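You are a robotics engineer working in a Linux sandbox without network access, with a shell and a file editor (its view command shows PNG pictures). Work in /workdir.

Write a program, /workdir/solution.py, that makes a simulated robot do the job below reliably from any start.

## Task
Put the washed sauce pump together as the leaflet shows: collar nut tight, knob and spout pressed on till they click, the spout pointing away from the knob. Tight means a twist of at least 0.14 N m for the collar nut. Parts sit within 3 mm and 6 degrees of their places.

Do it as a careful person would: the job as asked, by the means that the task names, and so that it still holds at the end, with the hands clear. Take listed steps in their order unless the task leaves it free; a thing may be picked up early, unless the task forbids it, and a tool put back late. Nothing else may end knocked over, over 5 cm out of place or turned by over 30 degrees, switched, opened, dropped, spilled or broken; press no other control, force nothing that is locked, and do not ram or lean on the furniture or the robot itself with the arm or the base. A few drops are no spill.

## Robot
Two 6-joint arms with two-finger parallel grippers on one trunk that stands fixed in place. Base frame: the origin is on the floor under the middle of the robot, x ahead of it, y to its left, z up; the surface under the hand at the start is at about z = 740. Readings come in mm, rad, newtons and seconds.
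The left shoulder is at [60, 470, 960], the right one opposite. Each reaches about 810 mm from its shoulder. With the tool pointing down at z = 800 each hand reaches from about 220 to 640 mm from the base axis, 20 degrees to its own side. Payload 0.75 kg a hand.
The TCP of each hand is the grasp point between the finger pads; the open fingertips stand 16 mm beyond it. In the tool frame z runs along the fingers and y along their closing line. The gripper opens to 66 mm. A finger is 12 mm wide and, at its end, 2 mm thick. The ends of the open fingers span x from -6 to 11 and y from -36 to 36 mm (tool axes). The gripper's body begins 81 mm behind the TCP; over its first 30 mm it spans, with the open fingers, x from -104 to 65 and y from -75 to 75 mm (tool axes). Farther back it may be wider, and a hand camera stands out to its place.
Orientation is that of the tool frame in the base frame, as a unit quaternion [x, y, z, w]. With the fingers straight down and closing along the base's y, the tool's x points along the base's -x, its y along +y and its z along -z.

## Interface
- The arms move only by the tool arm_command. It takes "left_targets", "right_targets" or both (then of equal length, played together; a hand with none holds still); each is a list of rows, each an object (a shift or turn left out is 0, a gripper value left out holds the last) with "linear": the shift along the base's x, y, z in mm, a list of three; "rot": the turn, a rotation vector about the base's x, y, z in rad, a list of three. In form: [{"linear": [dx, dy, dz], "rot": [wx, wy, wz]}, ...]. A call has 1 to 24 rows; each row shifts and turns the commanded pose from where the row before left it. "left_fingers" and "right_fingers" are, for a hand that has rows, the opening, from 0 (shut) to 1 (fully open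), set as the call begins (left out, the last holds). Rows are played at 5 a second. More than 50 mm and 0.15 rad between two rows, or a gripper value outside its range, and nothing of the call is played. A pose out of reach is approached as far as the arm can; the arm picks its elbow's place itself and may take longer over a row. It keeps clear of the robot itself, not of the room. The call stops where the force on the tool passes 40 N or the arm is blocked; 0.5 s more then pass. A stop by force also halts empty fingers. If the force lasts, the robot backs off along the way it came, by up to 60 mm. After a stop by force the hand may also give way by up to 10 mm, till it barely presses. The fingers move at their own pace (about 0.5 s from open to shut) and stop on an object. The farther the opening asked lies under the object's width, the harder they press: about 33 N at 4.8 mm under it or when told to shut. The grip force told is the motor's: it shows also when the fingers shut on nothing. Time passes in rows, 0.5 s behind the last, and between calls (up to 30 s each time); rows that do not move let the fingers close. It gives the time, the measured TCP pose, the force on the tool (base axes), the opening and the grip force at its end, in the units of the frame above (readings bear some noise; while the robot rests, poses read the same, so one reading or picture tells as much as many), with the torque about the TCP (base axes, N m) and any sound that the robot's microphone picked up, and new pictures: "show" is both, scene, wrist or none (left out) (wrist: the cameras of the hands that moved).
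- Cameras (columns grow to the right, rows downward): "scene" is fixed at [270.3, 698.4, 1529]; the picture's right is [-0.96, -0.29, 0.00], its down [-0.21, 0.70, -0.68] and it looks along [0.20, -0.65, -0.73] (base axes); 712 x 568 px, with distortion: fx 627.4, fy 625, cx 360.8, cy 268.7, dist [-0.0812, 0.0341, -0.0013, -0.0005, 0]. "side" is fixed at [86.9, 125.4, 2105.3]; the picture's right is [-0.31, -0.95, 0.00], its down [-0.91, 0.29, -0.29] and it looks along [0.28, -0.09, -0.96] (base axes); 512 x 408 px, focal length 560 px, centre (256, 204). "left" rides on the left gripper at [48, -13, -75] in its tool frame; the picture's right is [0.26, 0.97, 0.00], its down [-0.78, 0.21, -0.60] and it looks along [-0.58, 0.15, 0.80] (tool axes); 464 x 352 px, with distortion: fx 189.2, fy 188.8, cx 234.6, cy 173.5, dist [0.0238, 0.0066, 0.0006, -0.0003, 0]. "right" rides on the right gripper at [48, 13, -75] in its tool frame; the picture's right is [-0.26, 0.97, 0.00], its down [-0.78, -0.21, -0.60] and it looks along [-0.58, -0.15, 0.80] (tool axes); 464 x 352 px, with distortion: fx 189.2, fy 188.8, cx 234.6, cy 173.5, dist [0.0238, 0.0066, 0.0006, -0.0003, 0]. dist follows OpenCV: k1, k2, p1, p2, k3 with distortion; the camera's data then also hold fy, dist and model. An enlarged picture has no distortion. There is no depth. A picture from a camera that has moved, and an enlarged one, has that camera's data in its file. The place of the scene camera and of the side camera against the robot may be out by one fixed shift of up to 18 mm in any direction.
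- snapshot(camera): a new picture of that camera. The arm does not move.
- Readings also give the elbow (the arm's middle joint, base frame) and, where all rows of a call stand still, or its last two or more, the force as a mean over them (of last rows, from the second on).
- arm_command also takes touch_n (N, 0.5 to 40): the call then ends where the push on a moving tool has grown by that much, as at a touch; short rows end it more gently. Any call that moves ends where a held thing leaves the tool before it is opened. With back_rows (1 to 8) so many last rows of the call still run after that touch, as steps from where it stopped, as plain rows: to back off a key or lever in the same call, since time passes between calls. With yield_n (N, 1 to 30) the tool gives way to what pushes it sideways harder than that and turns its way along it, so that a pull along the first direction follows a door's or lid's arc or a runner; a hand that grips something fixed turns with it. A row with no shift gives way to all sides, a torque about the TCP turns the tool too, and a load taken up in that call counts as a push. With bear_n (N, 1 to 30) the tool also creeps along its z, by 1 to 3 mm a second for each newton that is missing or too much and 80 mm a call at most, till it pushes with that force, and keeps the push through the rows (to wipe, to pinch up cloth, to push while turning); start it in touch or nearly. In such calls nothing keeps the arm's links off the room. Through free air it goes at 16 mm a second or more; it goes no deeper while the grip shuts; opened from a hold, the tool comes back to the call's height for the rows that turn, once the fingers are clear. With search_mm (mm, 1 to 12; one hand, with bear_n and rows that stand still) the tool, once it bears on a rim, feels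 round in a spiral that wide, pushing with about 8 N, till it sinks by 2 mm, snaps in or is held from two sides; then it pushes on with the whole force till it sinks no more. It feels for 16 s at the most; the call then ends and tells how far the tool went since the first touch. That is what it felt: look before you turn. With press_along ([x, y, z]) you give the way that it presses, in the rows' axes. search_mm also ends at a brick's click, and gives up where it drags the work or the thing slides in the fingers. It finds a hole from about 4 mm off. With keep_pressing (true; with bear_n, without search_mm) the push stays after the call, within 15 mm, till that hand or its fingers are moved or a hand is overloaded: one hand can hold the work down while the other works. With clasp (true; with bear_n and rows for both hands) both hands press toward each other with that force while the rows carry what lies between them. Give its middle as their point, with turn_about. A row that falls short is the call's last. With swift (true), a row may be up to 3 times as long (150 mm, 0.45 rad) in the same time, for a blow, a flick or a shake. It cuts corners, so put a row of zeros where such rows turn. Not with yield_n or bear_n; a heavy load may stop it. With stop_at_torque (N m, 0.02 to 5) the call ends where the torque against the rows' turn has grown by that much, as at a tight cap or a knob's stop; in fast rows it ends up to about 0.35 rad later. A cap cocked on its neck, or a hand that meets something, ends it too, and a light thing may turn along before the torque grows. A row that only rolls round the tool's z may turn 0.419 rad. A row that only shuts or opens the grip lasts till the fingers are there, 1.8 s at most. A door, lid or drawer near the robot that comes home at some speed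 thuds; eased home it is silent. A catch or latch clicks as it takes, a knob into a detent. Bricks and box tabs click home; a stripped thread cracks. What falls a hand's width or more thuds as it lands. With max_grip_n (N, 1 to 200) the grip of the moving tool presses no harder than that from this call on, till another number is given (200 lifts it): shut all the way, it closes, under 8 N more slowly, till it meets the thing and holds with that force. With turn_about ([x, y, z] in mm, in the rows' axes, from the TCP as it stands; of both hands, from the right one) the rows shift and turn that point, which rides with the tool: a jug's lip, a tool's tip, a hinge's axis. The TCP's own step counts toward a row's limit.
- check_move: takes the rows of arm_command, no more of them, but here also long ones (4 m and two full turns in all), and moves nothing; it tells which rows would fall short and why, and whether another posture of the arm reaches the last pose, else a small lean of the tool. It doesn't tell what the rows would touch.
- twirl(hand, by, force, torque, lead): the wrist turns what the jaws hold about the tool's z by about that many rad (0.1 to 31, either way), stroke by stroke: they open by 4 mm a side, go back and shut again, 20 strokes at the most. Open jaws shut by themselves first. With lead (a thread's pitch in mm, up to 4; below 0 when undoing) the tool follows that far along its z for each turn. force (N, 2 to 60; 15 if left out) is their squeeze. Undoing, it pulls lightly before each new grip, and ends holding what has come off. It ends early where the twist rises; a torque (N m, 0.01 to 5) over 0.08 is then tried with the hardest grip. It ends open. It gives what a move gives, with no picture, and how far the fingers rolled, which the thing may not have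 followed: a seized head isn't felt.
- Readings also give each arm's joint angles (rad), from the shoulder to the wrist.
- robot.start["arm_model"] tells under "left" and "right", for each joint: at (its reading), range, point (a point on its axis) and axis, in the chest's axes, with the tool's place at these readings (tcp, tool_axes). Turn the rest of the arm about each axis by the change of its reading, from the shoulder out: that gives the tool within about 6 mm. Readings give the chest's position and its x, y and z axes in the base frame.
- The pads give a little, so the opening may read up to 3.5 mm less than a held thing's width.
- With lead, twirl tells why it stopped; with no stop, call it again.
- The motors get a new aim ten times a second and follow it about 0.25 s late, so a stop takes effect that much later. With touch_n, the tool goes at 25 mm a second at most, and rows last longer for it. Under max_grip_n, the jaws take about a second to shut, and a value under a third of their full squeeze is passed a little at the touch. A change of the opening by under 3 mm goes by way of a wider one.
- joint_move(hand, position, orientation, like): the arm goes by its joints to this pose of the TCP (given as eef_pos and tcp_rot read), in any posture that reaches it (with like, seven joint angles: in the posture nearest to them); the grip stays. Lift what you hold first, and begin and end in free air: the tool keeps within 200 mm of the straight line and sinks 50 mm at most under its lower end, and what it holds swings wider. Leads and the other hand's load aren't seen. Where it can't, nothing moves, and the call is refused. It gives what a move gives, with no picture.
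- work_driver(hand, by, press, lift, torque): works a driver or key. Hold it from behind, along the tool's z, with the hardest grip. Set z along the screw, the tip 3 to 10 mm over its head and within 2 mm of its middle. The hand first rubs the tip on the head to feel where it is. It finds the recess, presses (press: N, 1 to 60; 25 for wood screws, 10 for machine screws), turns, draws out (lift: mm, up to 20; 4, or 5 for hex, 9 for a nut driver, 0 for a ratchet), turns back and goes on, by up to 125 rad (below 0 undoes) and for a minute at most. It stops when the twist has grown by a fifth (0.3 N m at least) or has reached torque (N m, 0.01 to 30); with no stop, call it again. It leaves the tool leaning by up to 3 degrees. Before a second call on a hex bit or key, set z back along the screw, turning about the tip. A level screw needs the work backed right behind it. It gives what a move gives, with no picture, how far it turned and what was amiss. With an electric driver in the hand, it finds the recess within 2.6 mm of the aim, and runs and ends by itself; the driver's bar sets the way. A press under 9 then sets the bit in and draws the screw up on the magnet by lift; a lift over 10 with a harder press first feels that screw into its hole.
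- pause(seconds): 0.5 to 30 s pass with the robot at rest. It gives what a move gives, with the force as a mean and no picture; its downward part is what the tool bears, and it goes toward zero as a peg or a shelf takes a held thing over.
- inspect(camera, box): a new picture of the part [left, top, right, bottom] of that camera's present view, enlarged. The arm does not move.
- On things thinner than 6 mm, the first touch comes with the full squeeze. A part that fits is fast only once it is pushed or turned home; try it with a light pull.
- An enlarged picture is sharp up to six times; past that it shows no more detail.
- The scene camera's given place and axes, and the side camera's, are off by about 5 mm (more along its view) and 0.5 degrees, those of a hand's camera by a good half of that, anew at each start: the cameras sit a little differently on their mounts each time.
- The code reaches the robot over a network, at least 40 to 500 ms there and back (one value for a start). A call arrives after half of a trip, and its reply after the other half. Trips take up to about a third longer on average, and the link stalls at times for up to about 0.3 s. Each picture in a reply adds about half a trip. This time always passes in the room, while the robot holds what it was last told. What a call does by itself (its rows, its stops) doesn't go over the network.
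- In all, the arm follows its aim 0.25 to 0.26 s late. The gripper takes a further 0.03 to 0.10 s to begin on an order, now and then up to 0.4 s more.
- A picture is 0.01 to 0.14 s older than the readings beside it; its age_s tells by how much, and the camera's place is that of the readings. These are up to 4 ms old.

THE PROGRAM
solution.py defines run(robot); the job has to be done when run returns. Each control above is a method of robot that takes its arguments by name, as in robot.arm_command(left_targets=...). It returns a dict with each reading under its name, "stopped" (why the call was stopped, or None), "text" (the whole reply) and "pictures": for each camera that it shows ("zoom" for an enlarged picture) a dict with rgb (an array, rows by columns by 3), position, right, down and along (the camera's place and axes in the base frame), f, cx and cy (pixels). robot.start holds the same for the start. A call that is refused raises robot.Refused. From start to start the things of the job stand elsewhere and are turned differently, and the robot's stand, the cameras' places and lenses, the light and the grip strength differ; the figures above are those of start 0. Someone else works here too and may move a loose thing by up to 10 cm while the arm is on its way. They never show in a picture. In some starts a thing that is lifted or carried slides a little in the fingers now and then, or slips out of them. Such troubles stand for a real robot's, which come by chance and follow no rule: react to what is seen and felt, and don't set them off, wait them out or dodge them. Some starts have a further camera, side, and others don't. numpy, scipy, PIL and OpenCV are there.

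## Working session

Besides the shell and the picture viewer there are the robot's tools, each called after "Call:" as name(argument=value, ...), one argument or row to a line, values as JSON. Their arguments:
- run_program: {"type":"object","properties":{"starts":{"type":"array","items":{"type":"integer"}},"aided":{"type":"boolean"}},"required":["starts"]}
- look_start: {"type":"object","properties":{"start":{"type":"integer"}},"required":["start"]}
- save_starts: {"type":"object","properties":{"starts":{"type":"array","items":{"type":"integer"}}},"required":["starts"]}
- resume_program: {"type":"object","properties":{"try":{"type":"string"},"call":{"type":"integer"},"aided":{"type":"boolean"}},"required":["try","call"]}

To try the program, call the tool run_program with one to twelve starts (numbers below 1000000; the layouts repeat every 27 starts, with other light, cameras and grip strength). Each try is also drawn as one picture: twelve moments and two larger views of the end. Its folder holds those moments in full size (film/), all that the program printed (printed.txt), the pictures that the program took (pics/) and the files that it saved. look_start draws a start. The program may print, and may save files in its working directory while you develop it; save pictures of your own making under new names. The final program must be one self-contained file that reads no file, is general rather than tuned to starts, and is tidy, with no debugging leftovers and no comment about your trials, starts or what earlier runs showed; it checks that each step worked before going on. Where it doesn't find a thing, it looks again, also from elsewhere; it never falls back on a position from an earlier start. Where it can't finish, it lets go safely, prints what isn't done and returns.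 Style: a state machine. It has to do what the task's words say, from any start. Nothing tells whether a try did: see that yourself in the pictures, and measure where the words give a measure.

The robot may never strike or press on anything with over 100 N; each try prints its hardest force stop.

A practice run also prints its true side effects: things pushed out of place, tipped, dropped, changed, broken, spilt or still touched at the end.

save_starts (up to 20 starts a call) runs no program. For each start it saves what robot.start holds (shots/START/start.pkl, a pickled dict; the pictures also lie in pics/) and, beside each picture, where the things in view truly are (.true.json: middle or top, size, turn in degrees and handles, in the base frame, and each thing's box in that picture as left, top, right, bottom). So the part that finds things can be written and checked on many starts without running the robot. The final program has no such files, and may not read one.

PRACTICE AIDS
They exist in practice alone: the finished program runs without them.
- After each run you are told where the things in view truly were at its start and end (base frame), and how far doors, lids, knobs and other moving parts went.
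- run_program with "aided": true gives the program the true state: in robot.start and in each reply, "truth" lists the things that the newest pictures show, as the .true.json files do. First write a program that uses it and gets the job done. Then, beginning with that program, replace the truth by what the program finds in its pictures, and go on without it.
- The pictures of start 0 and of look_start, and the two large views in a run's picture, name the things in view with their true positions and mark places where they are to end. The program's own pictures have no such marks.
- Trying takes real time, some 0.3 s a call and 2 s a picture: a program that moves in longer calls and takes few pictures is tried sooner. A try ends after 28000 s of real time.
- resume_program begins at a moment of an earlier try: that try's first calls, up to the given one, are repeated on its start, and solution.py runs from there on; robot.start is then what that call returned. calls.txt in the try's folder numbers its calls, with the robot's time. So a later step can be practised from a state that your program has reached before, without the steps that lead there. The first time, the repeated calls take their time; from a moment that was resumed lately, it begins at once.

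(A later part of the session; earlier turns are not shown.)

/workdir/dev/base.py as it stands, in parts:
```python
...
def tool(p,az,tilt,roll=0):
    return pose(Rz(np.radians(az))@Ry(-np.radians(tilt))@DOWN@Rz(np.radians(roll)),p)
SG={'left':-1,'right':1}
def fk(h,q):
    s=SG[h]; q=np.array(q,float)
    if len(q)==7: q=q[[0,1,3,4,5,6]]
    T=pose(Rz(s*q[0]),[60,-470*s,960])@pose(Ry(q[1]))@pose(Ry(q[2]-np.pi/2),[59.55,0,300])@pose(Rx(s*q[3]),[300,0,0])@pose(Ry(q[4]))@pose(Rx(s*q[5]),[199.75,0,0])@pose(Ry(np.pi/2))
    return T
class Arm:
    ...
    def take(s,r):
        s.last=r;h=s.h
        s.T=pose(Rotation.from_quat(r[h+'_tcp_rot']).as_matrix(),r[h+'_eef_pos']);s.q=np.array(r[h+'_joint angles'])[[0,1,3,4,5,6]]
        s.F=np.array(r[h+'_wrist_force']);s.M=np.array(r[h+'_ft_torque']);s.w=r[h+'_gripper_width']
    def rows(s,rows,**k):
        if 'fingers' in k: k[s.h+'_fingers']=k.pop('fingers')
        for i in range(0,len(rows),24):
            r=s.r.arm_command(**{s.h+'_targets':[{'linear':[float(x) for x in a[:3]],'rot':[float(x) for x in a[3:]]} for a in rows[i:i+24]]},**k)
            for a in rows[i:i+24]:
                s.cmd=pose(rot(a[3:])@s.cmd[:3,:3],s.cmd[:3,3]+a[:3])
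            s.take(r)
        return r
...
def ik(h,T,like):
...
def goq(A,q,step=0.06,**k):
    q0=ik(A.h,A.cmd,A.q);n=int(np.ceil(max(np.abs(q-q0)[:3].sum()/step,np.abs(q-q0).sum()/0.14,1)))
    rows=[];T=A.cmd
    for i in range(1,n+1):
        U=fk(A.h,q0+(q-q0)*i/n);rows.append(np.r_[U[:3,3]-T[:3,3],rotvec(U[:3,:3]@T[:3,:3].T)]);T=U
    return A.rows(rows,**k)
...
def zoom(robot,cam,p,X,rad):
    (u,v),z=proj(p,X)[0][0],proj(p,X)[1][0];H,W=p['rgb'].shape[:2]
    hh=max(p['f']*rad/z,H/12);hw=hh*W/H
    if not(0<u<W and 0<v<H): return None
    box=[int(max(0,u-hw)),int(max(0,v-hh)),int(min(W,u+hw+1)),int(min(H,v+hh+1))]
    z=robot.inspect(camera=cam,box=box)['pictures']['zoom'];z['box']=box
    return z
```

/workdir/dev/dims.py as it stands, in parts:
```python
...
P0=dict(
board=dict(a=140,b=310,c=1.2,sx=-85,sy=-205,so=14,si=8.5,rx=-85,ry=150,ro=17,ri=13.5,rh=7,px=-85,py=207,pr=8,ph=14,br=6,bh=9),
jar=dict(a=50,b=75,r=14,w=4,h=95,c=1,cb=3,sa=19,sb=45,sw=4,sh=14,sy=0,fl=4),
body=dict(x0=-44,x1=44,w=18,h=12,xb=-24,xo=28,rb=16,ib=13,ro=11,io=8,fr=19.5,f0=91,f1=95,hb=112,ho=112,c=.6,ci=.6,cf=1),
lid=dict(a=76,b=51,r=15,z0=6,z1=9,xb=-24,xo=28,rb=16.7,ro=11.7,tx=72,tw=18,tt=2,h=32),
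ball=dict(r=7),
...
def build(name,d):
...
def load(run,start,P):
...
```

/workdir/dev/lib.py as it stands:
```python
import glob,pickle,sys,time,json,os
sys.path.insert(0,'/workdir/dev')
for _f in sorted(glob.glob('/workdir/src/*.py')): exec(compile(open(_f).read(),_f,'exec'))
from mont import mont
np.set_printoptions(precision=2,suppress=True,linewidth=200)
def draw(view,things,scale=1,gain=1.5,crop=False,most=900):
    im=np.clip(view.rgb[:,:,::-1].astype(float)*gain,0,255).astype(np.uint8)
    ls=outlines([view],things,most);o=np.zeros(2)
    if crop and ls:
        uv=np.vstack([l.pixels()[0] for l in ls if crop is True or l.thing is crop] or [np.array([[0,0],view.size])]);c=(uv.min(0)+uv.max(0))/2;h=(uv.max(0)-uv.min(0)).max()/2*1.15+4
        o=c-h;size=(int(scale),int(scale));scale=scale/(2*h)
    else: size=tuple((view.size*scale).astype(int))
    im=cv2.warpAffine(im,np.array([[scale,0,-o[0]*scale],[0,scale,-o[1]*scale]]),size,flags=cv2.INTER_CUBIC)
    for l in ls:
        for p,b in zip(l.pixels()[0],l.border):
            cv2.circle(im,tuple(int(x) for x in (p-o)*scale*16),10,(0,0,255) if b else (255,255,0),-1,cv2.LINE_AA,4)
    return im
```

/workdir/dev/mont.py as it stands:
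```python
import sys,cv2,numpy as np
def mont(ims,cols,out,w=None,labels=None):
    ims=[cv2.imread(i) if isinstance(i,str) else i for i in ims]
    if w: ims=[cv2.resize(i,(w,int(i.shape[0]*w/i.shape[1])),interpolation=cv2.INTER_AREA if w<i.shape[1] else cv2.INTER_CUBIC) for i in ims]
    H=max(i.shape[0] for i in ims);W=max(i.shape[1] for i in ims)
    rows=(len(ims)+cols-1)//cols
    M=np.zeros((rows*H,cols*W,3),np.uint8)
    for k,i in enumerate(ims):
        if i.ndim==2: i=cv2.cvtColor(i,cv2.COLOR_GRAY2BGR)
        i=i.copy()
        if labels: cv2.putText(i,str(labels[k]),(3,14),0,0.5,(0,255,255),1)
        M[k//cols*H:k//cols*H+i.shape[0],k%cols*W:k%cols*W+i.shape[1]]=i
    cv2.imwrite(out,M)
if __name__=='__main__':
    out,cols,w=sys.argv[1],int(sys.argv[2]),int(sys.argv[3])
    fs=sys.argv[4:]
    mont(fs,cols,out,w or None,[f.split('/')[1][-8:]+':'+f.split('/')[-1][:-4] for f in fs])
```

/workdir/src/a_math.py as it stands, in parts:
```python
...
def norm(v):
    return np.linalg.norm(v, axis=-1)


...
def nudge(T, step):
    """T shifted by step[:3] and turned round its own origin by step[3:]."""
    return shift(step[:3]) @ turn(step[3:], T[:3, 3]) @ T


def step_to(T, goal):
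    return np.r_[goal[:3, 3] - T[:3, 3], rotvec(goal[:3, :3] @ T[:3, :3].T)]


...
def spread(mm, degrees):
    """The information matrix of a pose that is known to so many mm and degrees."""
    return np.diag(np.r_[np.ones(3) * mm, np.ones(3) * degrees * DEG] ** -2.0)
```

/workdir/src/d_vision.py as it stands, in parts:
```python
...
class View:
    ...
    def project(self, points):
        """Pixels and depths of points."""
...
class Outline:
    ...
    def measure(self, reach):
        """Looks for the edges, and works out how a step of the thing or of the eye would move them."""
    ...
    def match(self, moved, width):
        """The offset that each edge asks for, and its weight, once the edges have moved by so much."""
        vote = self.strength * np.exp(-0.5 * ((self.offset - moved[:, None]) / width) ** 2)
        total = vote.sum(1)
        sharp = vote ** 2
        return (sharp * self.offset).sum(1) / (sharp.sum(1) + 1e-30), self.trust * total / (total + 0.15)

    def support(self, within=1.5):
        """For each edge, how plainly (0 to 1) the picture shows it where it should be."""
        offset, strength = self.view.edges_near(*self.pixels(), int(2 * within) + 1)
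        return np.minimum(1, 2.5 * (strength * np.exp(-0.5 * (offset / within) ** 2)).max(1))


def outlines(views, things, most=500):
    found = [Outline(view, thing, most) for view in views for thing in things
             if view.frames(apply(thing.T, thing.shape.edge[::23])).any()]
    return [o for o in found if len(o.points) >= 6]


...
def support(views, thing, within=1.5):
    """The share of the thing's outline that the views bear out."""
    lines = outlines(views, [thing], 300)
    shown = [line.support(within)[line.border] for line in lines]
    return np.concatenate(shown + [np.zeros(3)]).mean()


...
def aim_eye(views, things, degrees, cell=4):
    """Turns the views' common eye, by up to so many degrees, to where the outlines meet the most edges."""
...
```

View /workdir/v/a.png

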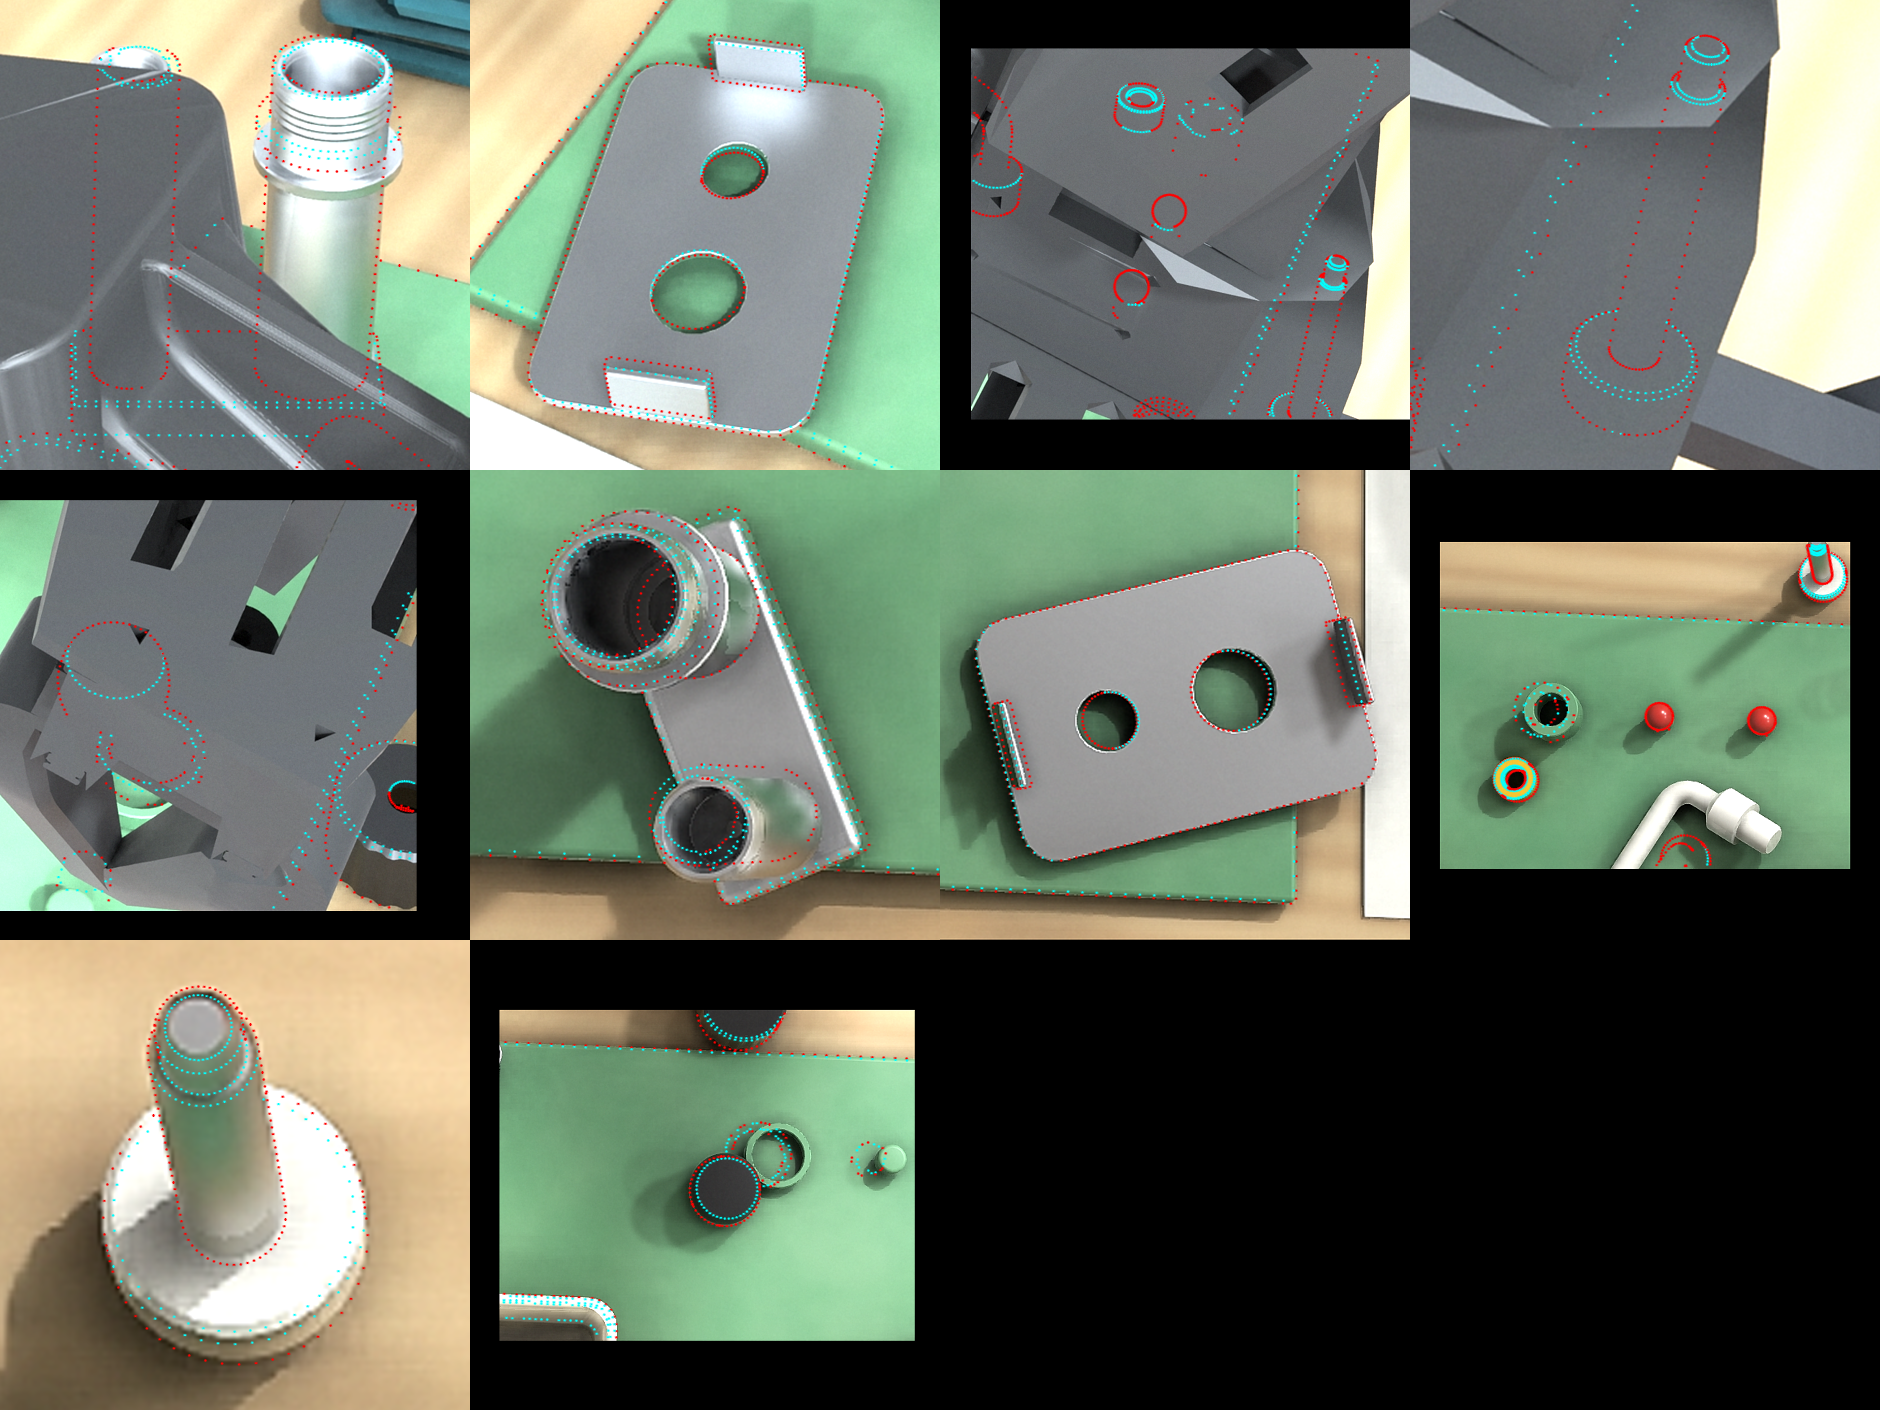

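```bash
cd /workdir; cat > solution.py <<'E'
import sys; sys.path.insert(0,'/workdir/dev')
from base import *
def run(robot):
    log=open('log.txt','w')
    def P(*a): print(*a,file=log,flush=True)
    t0=time.time()
    arms={h:Arm(robot,h) for h in SG}
    D=[]
    def keep(tag,cam,p):
        if p is not None: D.append(dict(p,tag=tag,cam=cam,T={h:a.T for h,a in arms.items()},q={h:a.q for h,a in arms.items()},w={h:a.w for h,a in arms.items()}))
    def snap(cam,tag='all'):
        p=robot.snapshot(camera=cam)['pictures'][cam];keep(tag,cam,p);return p
    park=np.array([-0.9,-0.7,2.1,0,1.5,0])
    for A in arms.values():
        T=fk(A.h,park);t=A.last['t']
        r=robot.joint_move(hand=A.h,position=list(T[:3,3]),orientation=list(Rotation.from_matrix(T[:3,:3]).as_quat()),like=list(np.insert(park,2,0)));A.take(r);A.cmd=T
        P('park',r['t']-t,A.T[:3,3],np.round((A.q-park)*1000))
        A.rows([np.zeros(6)]);P(np.round((A.q-park)*1000))
        for sg in (1,-1):
            goq(A,park-sg*0.06*np.array([1,1,-1,1,1,1]));goq(A,park);P('band',sg,np.round((A.q-park)*1000))
    tr={t['name'].split()[-1]:np.array(t['centre']) for t in robot.start['truth']}
    jar=np.array([525,50,799.]);
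    for cam in ('scene','side'):
        p=snap(cam)
        keep('jar',cam,zoom(robot,cam,p,jar,100))
        for dx,dy in ((-120,-200),(30,-220),(-120,0),(-120,200),(30,220)): keep('tile',cam,zoom(robot,cam,p,jar+[dx,dy,-40],130))
    for dy,dz in((-140,70),(-140,-30)): keep('leaf','scene',zoom(robot,'scene',D[0],np.array([793+dz*.8-25,123+dy,873+dz]),60))
    for h,A in arms.items():
        s=SG[h];c=jar
        az=np.degrees(np.arctan2(c[1]+470*s,c[0]-60));u=np.array([np.cos(np.radians(az)),np.sin(np.radians(az)),0])
        for tilt,back,z,roll in ((45,0,930,170),(20,110,920,0),(50,20,900,0)):
            p=c-back*u;p[2]=z
            q=ik(h,tool(p,az,tilt,roll),A.q)
            if q is None: P('no',tilt);continue
            goq(A,q);P(np.round((A.q-q)*1000));p=snap(h);keep('jar',h,zoom(robot,h,p,c,90));keep('jar',h,zoom(robot,h,p,c-[0,0,40],55))
        goq(A,ik(h,tool([430,-s*60+50,900],az,-5,0),A.q))
        for f in (1,0.5,0.2,0):
            A.rows([np.zeros(6)],fingers=f);p=snap(h,'fingers');P(f,A.w)
            T=A.T;keep('fingers',h,zoom(robot,h,p,T[:3,3],35+f*10))
        if h=='left':
            for roll,f in ((0,0),(0,1),(90,1),(-90,1)):
                goq(A,ik(h,tool([520,50,930],-55,90,roll),A.q),fingers=f);P(A.q)
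                snap(h)
                for cam in('side','scene'):
                    p=snap(cam);keep('hand',cam,zoom(robot,cam,p,A.T[:3,3]-70*A.T[:3,2],130))
        goq(A,park,fingers=1)
    pickle.dump(D,open('data.pkl','wb'));P(time.time()-t0)
E
```

```text
(no output)
```

Call:
run_program(
  starts=[2],
  aided=true,
)

```text
start 2: the program crashed; ended at 129 s after 98 calls; force stops 0; side effects: none; picture: runs/007_start2/film.png
truly, at the start (base frame, mm): pump body middle [577.0, -174.0, 808.0], turned 25.0 degrees; jar lid middle [535.0, 307.0, 768.0], turned -74.0 degrees; valve ball middle [390.0, -42.0, 766.0], turned 90.0 degrees; valve ball middle [390.0, -95.0, 766.0], turned 90.0 degrees; pump spring middle [350.0, 54.0, 774.0], turned 142.0 degrees; pump plunger middle [309.0, -15.0, 787.0], turned 157.0 degrees; portion ring middle [472.0, -222.0, 758.0], turned -150.0 degrees; portion ring middle [425.0, -168.0, 758.0], turned -93.0 degrees; collar nut middle [310.0, 190.0, 754.0], turned -157.0 degrees; plunger knob middle [410.0, 183.0, 764.0], turned -119.0 degrees; pump spout middle [464.0, -77.0, 764.0], turned -30.0 degrees; sauce jar middle [525.0, 50.0, 799.0], turned -90.0 degrees; draining board middle [475.0, 50.0, 757.0], turned -90.0 degrees; folded teal t-shirt middle [478.0, -514.0, 769.0], turned -89.0 degrees; folded teal t-shirt middle [495.0, -509.0, 749.0], turned -91.0 degrees
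truly, at the end (base frame, mm): pump body middle [577.0, -174.0, 808.0], turned 25.0 degrees; jar lid middle [535.0, 307.0, 768.0], turned -74.0 degrees; valve ball middle [390.0, -42.0, 766.0], turned 90.0 degrees; valve ball middle [390.0, -95.0, 766.0], turned 90.0 degrees; pump spring middle [350.0, 54.0, 774.0], turned 142.0 degrees; pump plunger middle [309.0, -15.0, 787.0], turned 157.0 degrees; portion ring middle [472.0, -222.0, 758.0], turned -150.0 degrees; portion ring middle [425.0, -168.0, 758.0], turned -93.0 degrees; collar nut middle [310.0, 190.0, 754.0], turned -157.0 degrees; plunger knob middle [410.0, 183.0, 764.0], turned -119.0 degrees; pump spout middle [464.0, -77.0, 764.0], turned -30.0 degrees; draining board middle [475.0, 50.0, 757.0], turned -90.0 degrees; sauce jar middle [593.0, 8.0, 799.0], turned -94.0 degrees; leaflet middle [793.0, 123.0, 873.0], turned -102.0 degrees; red napkin middle [386.0, 506.0, 765.0], its own corners [[406.0, 493.0, 743.0], [313.0, 586.0, 743.0], [307.0, 543.0, 743.0], [382.0, 458.0, 743.0]], 24% lying open
Traceback (most recent call last):
  File "solution.py", line 36, in run
    goq(A,ik(h,tool([430,-s*60+50,900],az,-5,0),A.q))
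    ~~~^^^^^^^^^^^^^^^^^^^^^^^^^^^^^^^^^^^^^^^^^^^^^^
  File "/workdir/dev/base.py", line 58, in goq
    q0=ik(A.h,A.cmd,A.q);n=int(np.ceil(max(np.abs(q-q0)[:3].sum()/step,np.abs(q-q0).sum()/0.14,1)))
                                                  ~^~~
TypeError: unsupported operand type(s) for -: 'NoneType' and 'float'
```

```bash
cd /workdir; d=$(ls -d runs/* | tail -1); cat $d/log.txt | tr -s ' '; cat > /tmp/t.py <<E
import sys;sys.path.insert(0,'dev')
from base import *;from mont import *
D=pickle.load(open('$d/data.pkl','rb'))
L=[(i,d) for i,d in enumerate(D) if d['tag'] in ('jar','leaf','hand') or (d['tag']=='fingers' and d['cam']=='left' and 'box' in d)]
mont([(255*(d['rgb'][:,:,::-1]/255)**.7).astype('uint8') for i,d in L],6,'v/a.png',320,[f"{i} {d['tag']}" for i,d in L])
E
python3 /tmp/t.py
```

```text
park 2.9 [ 182.5 622.8 1082.7] [ 5. 11. 0. 0. 6. 3.]
[ 5. 11. 0. 0. 6. 3.]
band 1 [ 6. 2. 15. -5. 1. 5.]
band -1 [6. 9. 3. 2. 3. 5.]
park 12.5 [ 182.1 -622.9 1082.9] [1. 7. 1. 3. 4. 0.]
[1. 5. 3. 0. 3. 0.]
band 1 [ 1. 0. 19. -5. 1. 2.]
band -1 [5. 9. 0. 5. 8. 5.]
[-4. 5. 16. -3. 16. 12.]
[-4. 35. 1. 0. 4. -9.]
[ -4. 7. 1. -10. 15. 10.]
1 66.0
0.5 33.0
0.2 13.0
0 0.0
[ 0.65 0.69 1.76 -0.41 -0.89 0.26]
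[ 0.65 0.69 1.76 -0.42 -0.89 0.26]
[ 0.64 0.69 1.76 -0.41 -0.9 -1.3 ]
[ 0.64 0.69 1.76 -0.41 -0.9 1.83]
[-1. 4. 31. -0. 0. -9.]
[-1. 42. -7. 3. 7. 2.]
[-1. 9. 1. 2. 12. -5.]Traceback (most recent call last):
  File "/tmp/t.py", line 3, in <module>
    D=pickle.load(open('runs/007_start2/data.pkl','rb'))
                  ~~~~^^^^^^^^^^^^^^^^^^^^^^^^^^^^^^^^^
FileNotFoundError: [Errno 2] No such file or directory: 'runs/007_start2/data.pkl'
```

View /workdir/v/a.png

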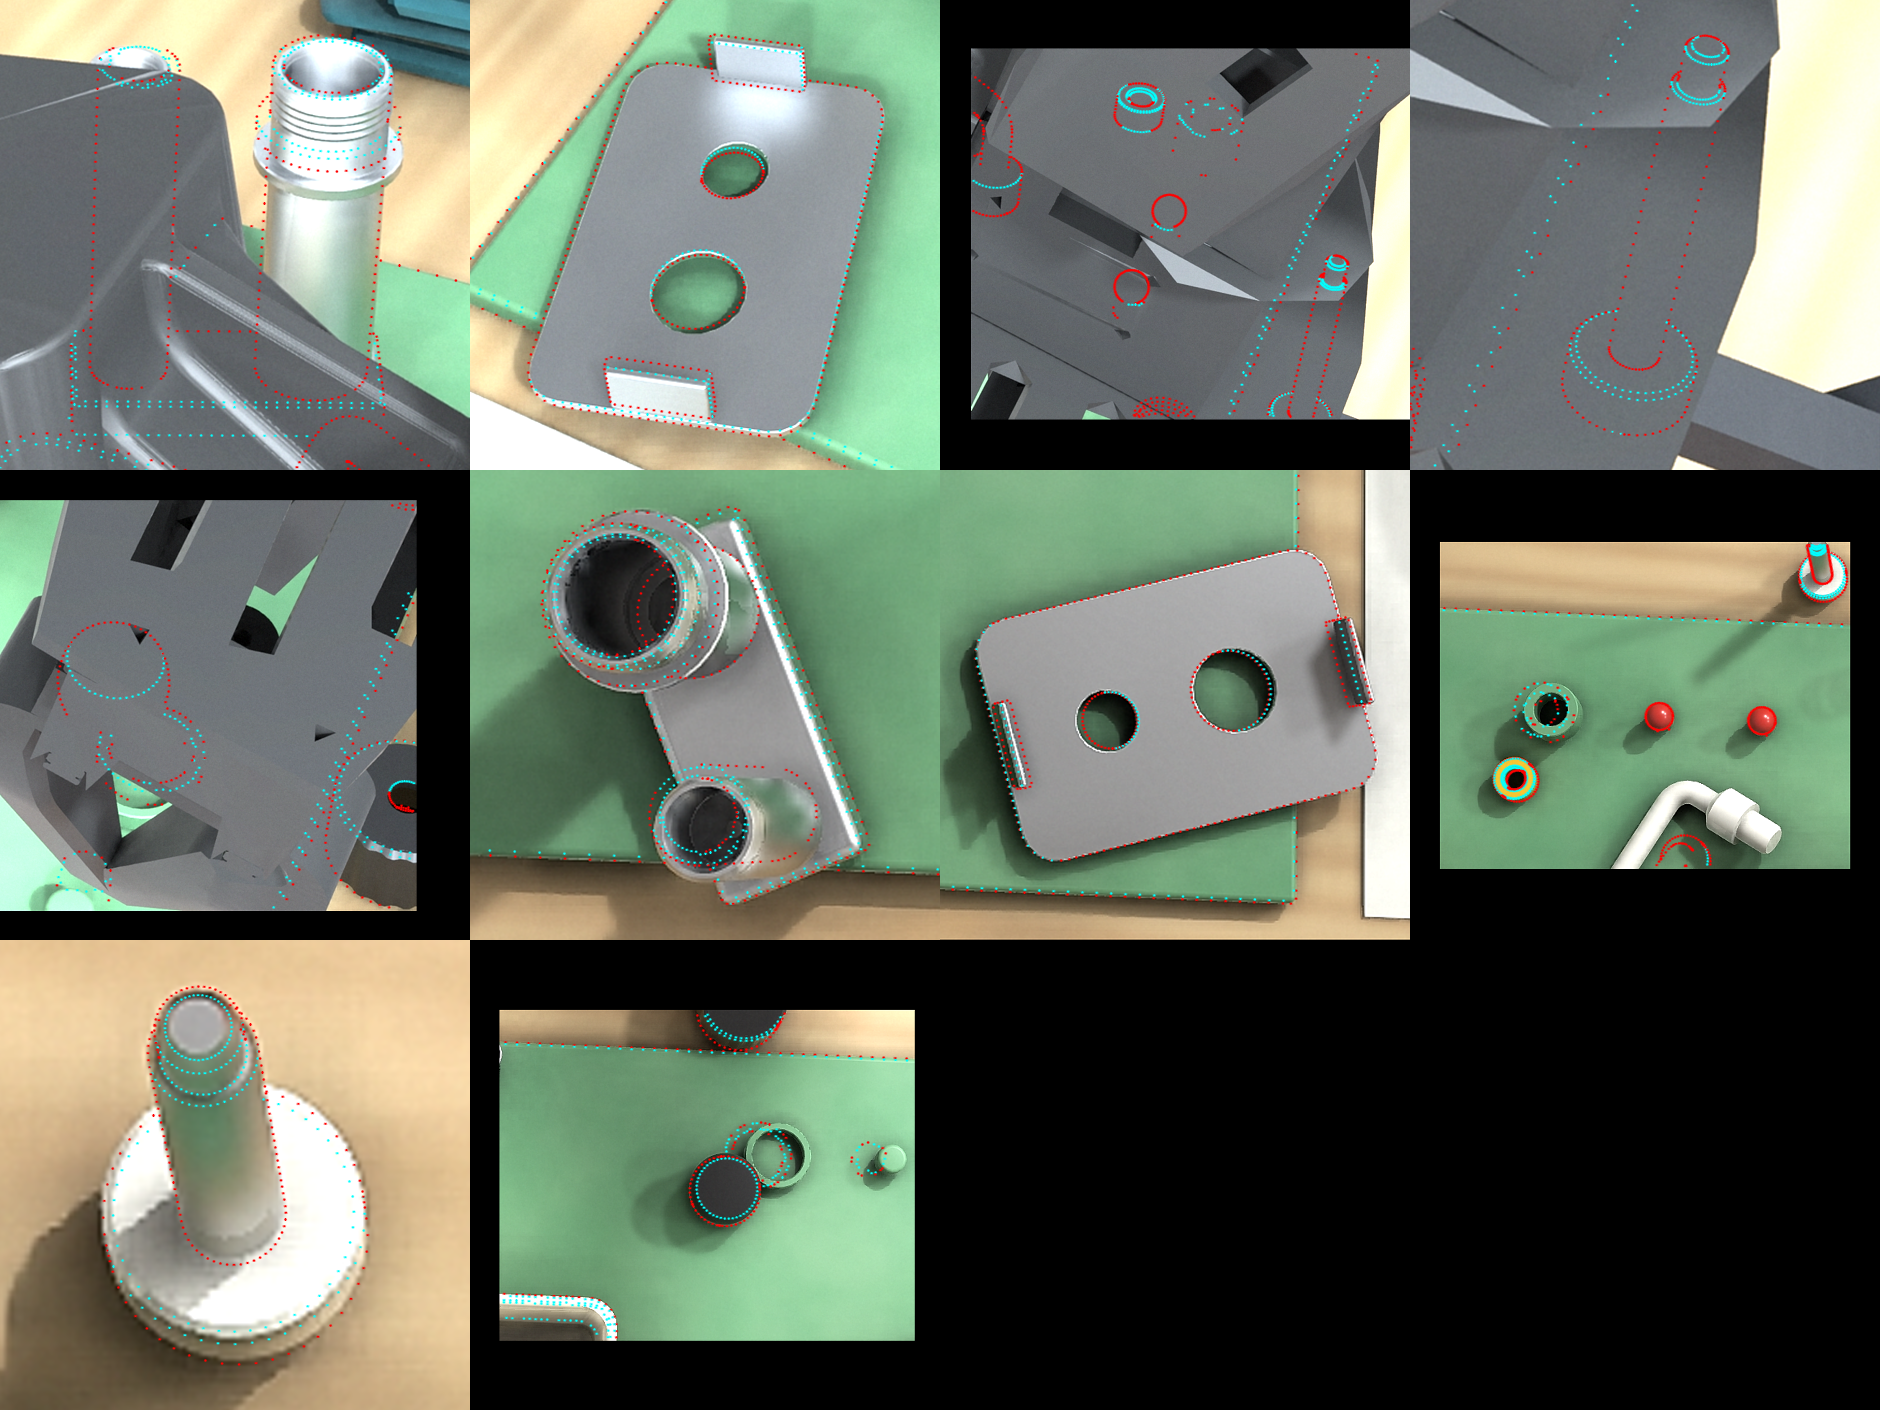

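```bash
cd /workdir; d=$(ls -d runs/* | tail -1); cat > /tmp/t.py <<E
import sys,glob;sys.path.insert(0,'dev')
from mont import *
F=sorted(glob.glob('$d/pics/*zoom.png'))
F=F[:1]+F[6:7]+F[12:]
mont([(255*(cv2.imread(f)/255)**.7).astype('uint8') for f in F],6,'v/a.png',320,[f[-12:-9] for f in F])
E
python3 /tmp/t.py
```

```text
(no output)
```

View /workdir/v/a.png

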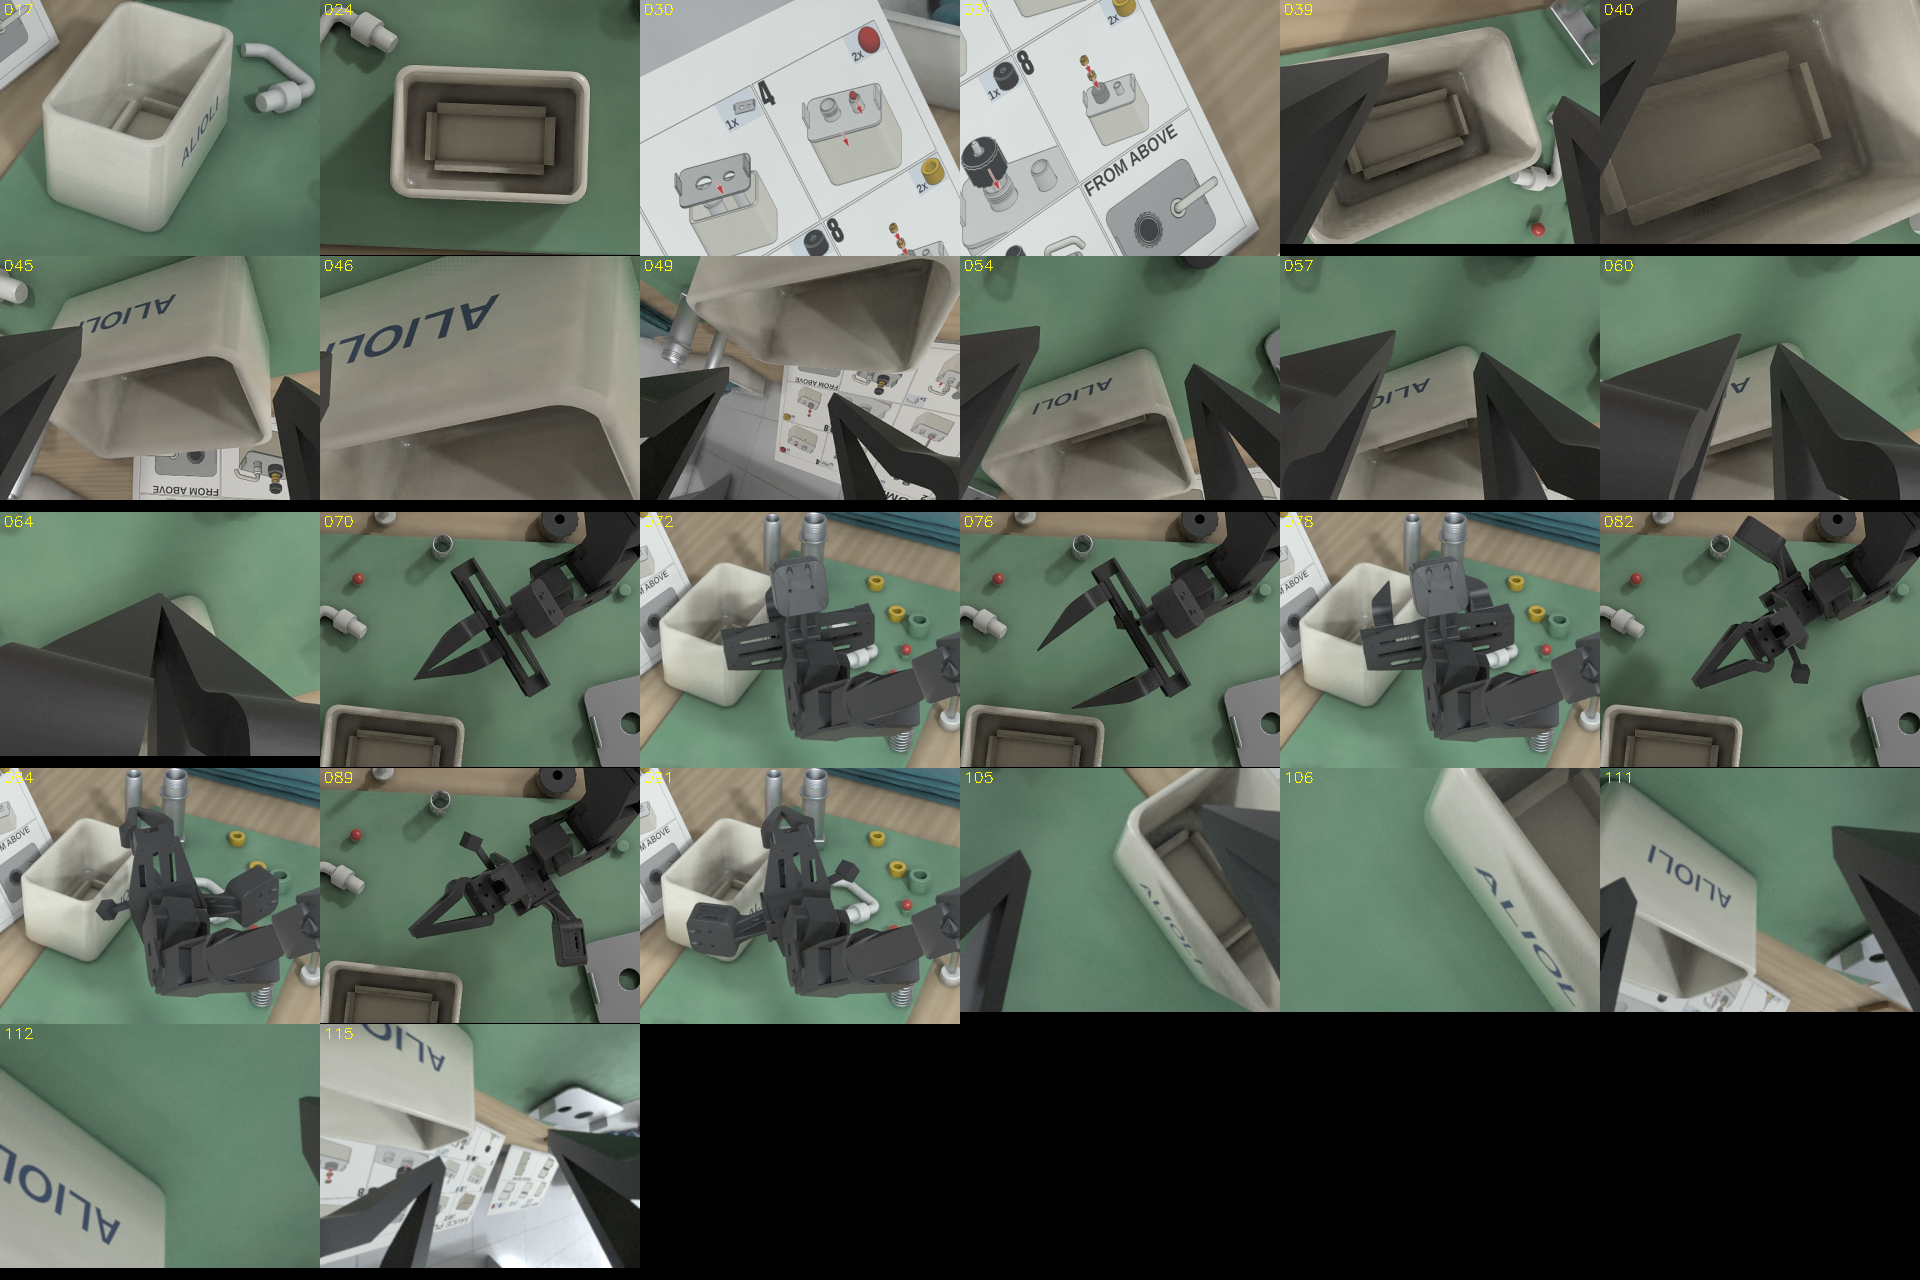

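```bash
cd /workdir; cat >> dev/dims.py <<'E'
from scipy.spatial import cKDTree
def pics(run):
    D=[];last={}
    for f in sorted(glob.glob(f'/workdir/runs/{run}/pics/*.png')):
        d={k:(np.array(v) if isinstance(v,list) else v) for k,v in json.load(open(f[:-3]+'json')).items()};d['rgb']=cv2.imread(f)[:,:,::-1];cam=f[:-4].split('_')[-1];d['n']=int(os.path.basename(f).split('_')[0]);d['tag']=str(d['n'])
        if cam=='zoom': d['box']=1;cam=min(last,key=lambda c:norm(last[c]-d['position']))
        else: last[cam]=d['position']
        d['cam']=cam;D.append(d)
    return D
def ba(sets,P,names,reaches,sig=0.6,fixed=()):
    "sets: list of (views,things,free)"
    keys=[(n,k) for n in names for k in P[n] if (n,k) not in fixed];free={}
    for s in sets: free.update(s[2])
    slot={m:slice(6*i,6*i+6) for i,m in enumerate(free)};n0=6*len(free);N=n0+len(keys);home={m:m.T for m in free}
    prior=np.zeros((N,N))
    for m,s in slot.items(): prior[s,s]=free[m]
    prior[n0:,n0:]=np.eye(len(keys))/sig**2
    for reach in reaches:
        S={n:build(n,P[n]) for n in names};tr={}
        for n,k in keys:
            e=build(n,dict(P[n],**{k:P[n][k]+1e-4})).edge;tr[n,k]=(cKDTree(e),e)
        lines=[]
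        for V,th,_ in sets:
            for t in th:
                if t.name in S: t.shape=S[t.name]
            lines+=outlines(V,th,700)
        for l in lines:
            l.measure(reach);cols=[];J=[]
            if 'box' not in l.view.d: l.trust*=.3
            for m,lv in l.levers.items():
                if m in slot: cols+=list(range(N))[slot[m]];J.append(lv)
            for i,(n,k) in enumerate(keys):
                if n==l.thing.name:
                    dd,j=tr[n,k][0].query(l.points);dp=(tr[n,k][1][j]-l.points)*1e4*(dd<.01)[:,None];cols.append(n0+i);J.append(dot(dp@l.thing.T[:3,:3].T,l.pull)[:,None])
            l.cols=np.array(cols,int);l.J=np.hstack(J) if J else np.zeros((len(l.points),0))
        back=np.concatenate([step_to(m.T,home[m]) for m in free]+[np.zeros(len(keys))]);step=np.zeros(N)
        for width in np.geomspace(.6*reach,max(.2*reach,.8),6):
            H,g=prior.copy(),prior@back
            for l in lines:
                t,w=l.match(l.J@step[l.cols],width);W=l.J.T*(w/max(.6,width/2)**2);H[np.ix_(l.cols,l.cols)]+=W@l.J;g[l.cols]+=W@t
            step=np.linalg.solve(H,g)
        for m,s in slot.items(): m.T=nudge(m.T,step[s])
        for (n,k),x in zip(keys,step[n0:]): P[n][k]+=x
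        for V,_,_ in sets:
            for v in V: v.cache.clear()
    sd=np.sqrt(np.diag(inv(H)))[n0:]
    for V,th,_ in sets:
        for t in th:
            if t.name in names: t.shape=build(t.name,P[t.name])
    for n in names: print(n,' '.join(f"{k}={P[n][k]:.2f}"+('?' if s>.2 else '') for (m,k),s in zip(keys,sd) if m==n))
E
cat > /tmp/t.py <<'E'
import sys;sys.path.insert(0,'dev')
from dims import *
D=pics('007_start2');pickle.dump([d for d in D if 10<d['n']<52],open('runs/007_start2/data.pkl','wb'))
P=P0
P['board'].update(sy=-201,ry=162,py=222,pr=7,so=13.5,si=8)
P['body'].update(f0=83,f1=86,xo=30.5,xb=-24.5,w=17,c=1,ci=1.2,ib=13,ho=110)
P['lid'].update(z0=7,z1=10,h=30,tx=73,tt=1.5,xo=29,xb=-26,tw=17.5,rb=17.3,ro=12.5)
P['jar'].update(sa=19,sb=45,sw=4,sh=16)
views,things=load('006_start2',2,P)
v2,_=load('007_start2',2,P)
N={t.name:t for t in things}
fx=[t for t in things if t.name not in('spout','spring')]
views=[v for v in views if v.d['cam']!='scene']+v2
for v in views: v.screens=fx
ims=[]
for cam in('scene','side'):
    V=[v for v in views if v.d['cam']==cam];e=V[0].eye;T0=e.T
    for v in V: v.eye=e
    aim_eye(V[:1],fx,2,2);fit(V[:1],fx,{e:spread(10,1)},(5,3));fit(V,fx,{e:spread(10,1)});print(step_to(T0,e.T))
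for v in views:
    if v.d['cam'] in('left','right') and 'box' not in v.d:
        e=v.eye;T0=e.T;V=[w for w in views if w.eye is e]
        aim_eye([v],fx,7,3);fit([v],fx,{e:spread(10,2)},(12,8,5,3));fit(V,fx,{e:spread(5,1)})
        s=step_to(T0,e.T);print(v.d['cam'],v.d['tag'],s[:3],s[3:]/DEG,'%.2f'%np.mean([support([v],N[n]) for n in('board','jar')]))
        for w in V: w.cache.clear()
def rect(v,O,U,W,rng,px=6):
    u,w=np.meshgrid(np.arange(rng[0],rng[1],1/px),np.arange(rng[3],rng[2],-1/px));uv=v.project(O+u[...,None]*U+w[...,None]*W)[0]
    im=cv2.remap((255*(v.rgb[:,:,::-1]/255)**.7).astype('uint8'),uv.astype('f4'),None,cv2.INTER_CUBIC)
    for a in range(rng[0],rng[1],10):
        for b in range(rng[2],rng[3],10): cv2.circle(im,((a-rng[0])*px,(rng[3]-b)*px),1+(a==0 or b==0),(0,0,255),-1)
    return im
sp=[v for v in views if v.d['tag']=='pump spout'][0]
ims=[rect(sp,np.array([464,-77,762]),X,Y,(-60,60,-60,60),5)]
for n in('24','17'): ims.append(draw([v for v in views if v.d['tag']==n][0],fx,600,crop=N['jar']))
for v in views:
    if v.d['tag'] in('body','lid') : ims.append(draw(v,fx,600,crop=N[v.d['tag']]))
mont([ims[i] for i in(0,1,2,4,6,7)],3,'v/a.png')
for v in views: v.cache.clear()
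pickle.dump((views,things,P),open('/tmp/s2.pkl','wb'))
E
python3 /tmp/t.py
```

```text
[-10.1   -7.   -16.48  -0.     0.    -0.  ]
[ -9.4   -9.91 -10.25   0.    -0.     0.  ]
left lid all [-7.93 -5.86 -0.94] [ 0.65 -2.74  5.79] 0.51
left lid all [-9.8  -5.9  -2.16] [-2.37 -2.39  5.46] 0.37
left spring all [-10.99  -3.82   0.55] [-1.55 -2.48  5.59] 0.60
left spring all [-10.25  -4.81   1.32] [-3.26  0.15  5.34] 0.53
left plunger all [-11.29  -8.31  -0.27] [-1.73 -2.29  6.38] 0.52
left plunger all [-11.29  -2.77   1.44] [-3.4   0.52  5.12] 0.58
left nut all [-7.58 -4.49  2.85] [-1.26 -1.79  5.49] 0.60
left nut all [-9.85 -2.46  2.61] [-3.44 -0.05  5.2 ] 0.63
left knob all [-6.29  3.89 -1.18] [-1.09 -0.77 -1.4 ] 0.26
left knob all [-9.25 -3.42 -0.67] [-3.29 -0.77  5.23] 0.66
right body all [-12.91  15.75  -5.97] [-4.95 -5.39  7.7 ] 0.51
right body all [ -6.54 -28.99 -15.3 ] [ 3.02 -5.08  6.87] 0.25
right body all [-5.74  7.69 -4.21] [-7.19 -5.22  7.7 ] 0.60
right ball all [-3.74 -2.22  5.16] [ 1.3  -8.61 -0.35] 0.10
right ball all [-0.72  8.43 25.19] [ 0.29 -0.31 -0.78] 0.16
right ball all [ 2.16  1.36 10.66] [-0.33 -4.72  0.31] 0.11
right ball all [-0.48  3.41  1.1 ] [-4.53 -4.45  8.89] 0.59
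right ring all [ -1.26  -4.67 -15.56] [-2.65 -0.39  2.85] 0.35
right ring all [14.62 -4.15  8.36] [-1.83  1.23  9.67] 0.43
right ring all [-2.65 -2.29 -6.5 ] [-2.82 -4.2   7.36] 0.50
right ring all [17.72  7.46 16.52] [-2.42  2.57  5.26] 0.28
right spout all [  6.39 -16.71  -9.54] [ 4.93 -0.95  2.65] 0.34
left 38 [-1.81 -2.25 11.57] [-4.09  0.68  3.67] 0.52
left 44 [-11.55  -1.74  -0.17] [-3.59 -1.11  5.03] 0.65
left 48 [-11.12  -4.13   5.89] [0.57 2.36 2.94] 0.29
```

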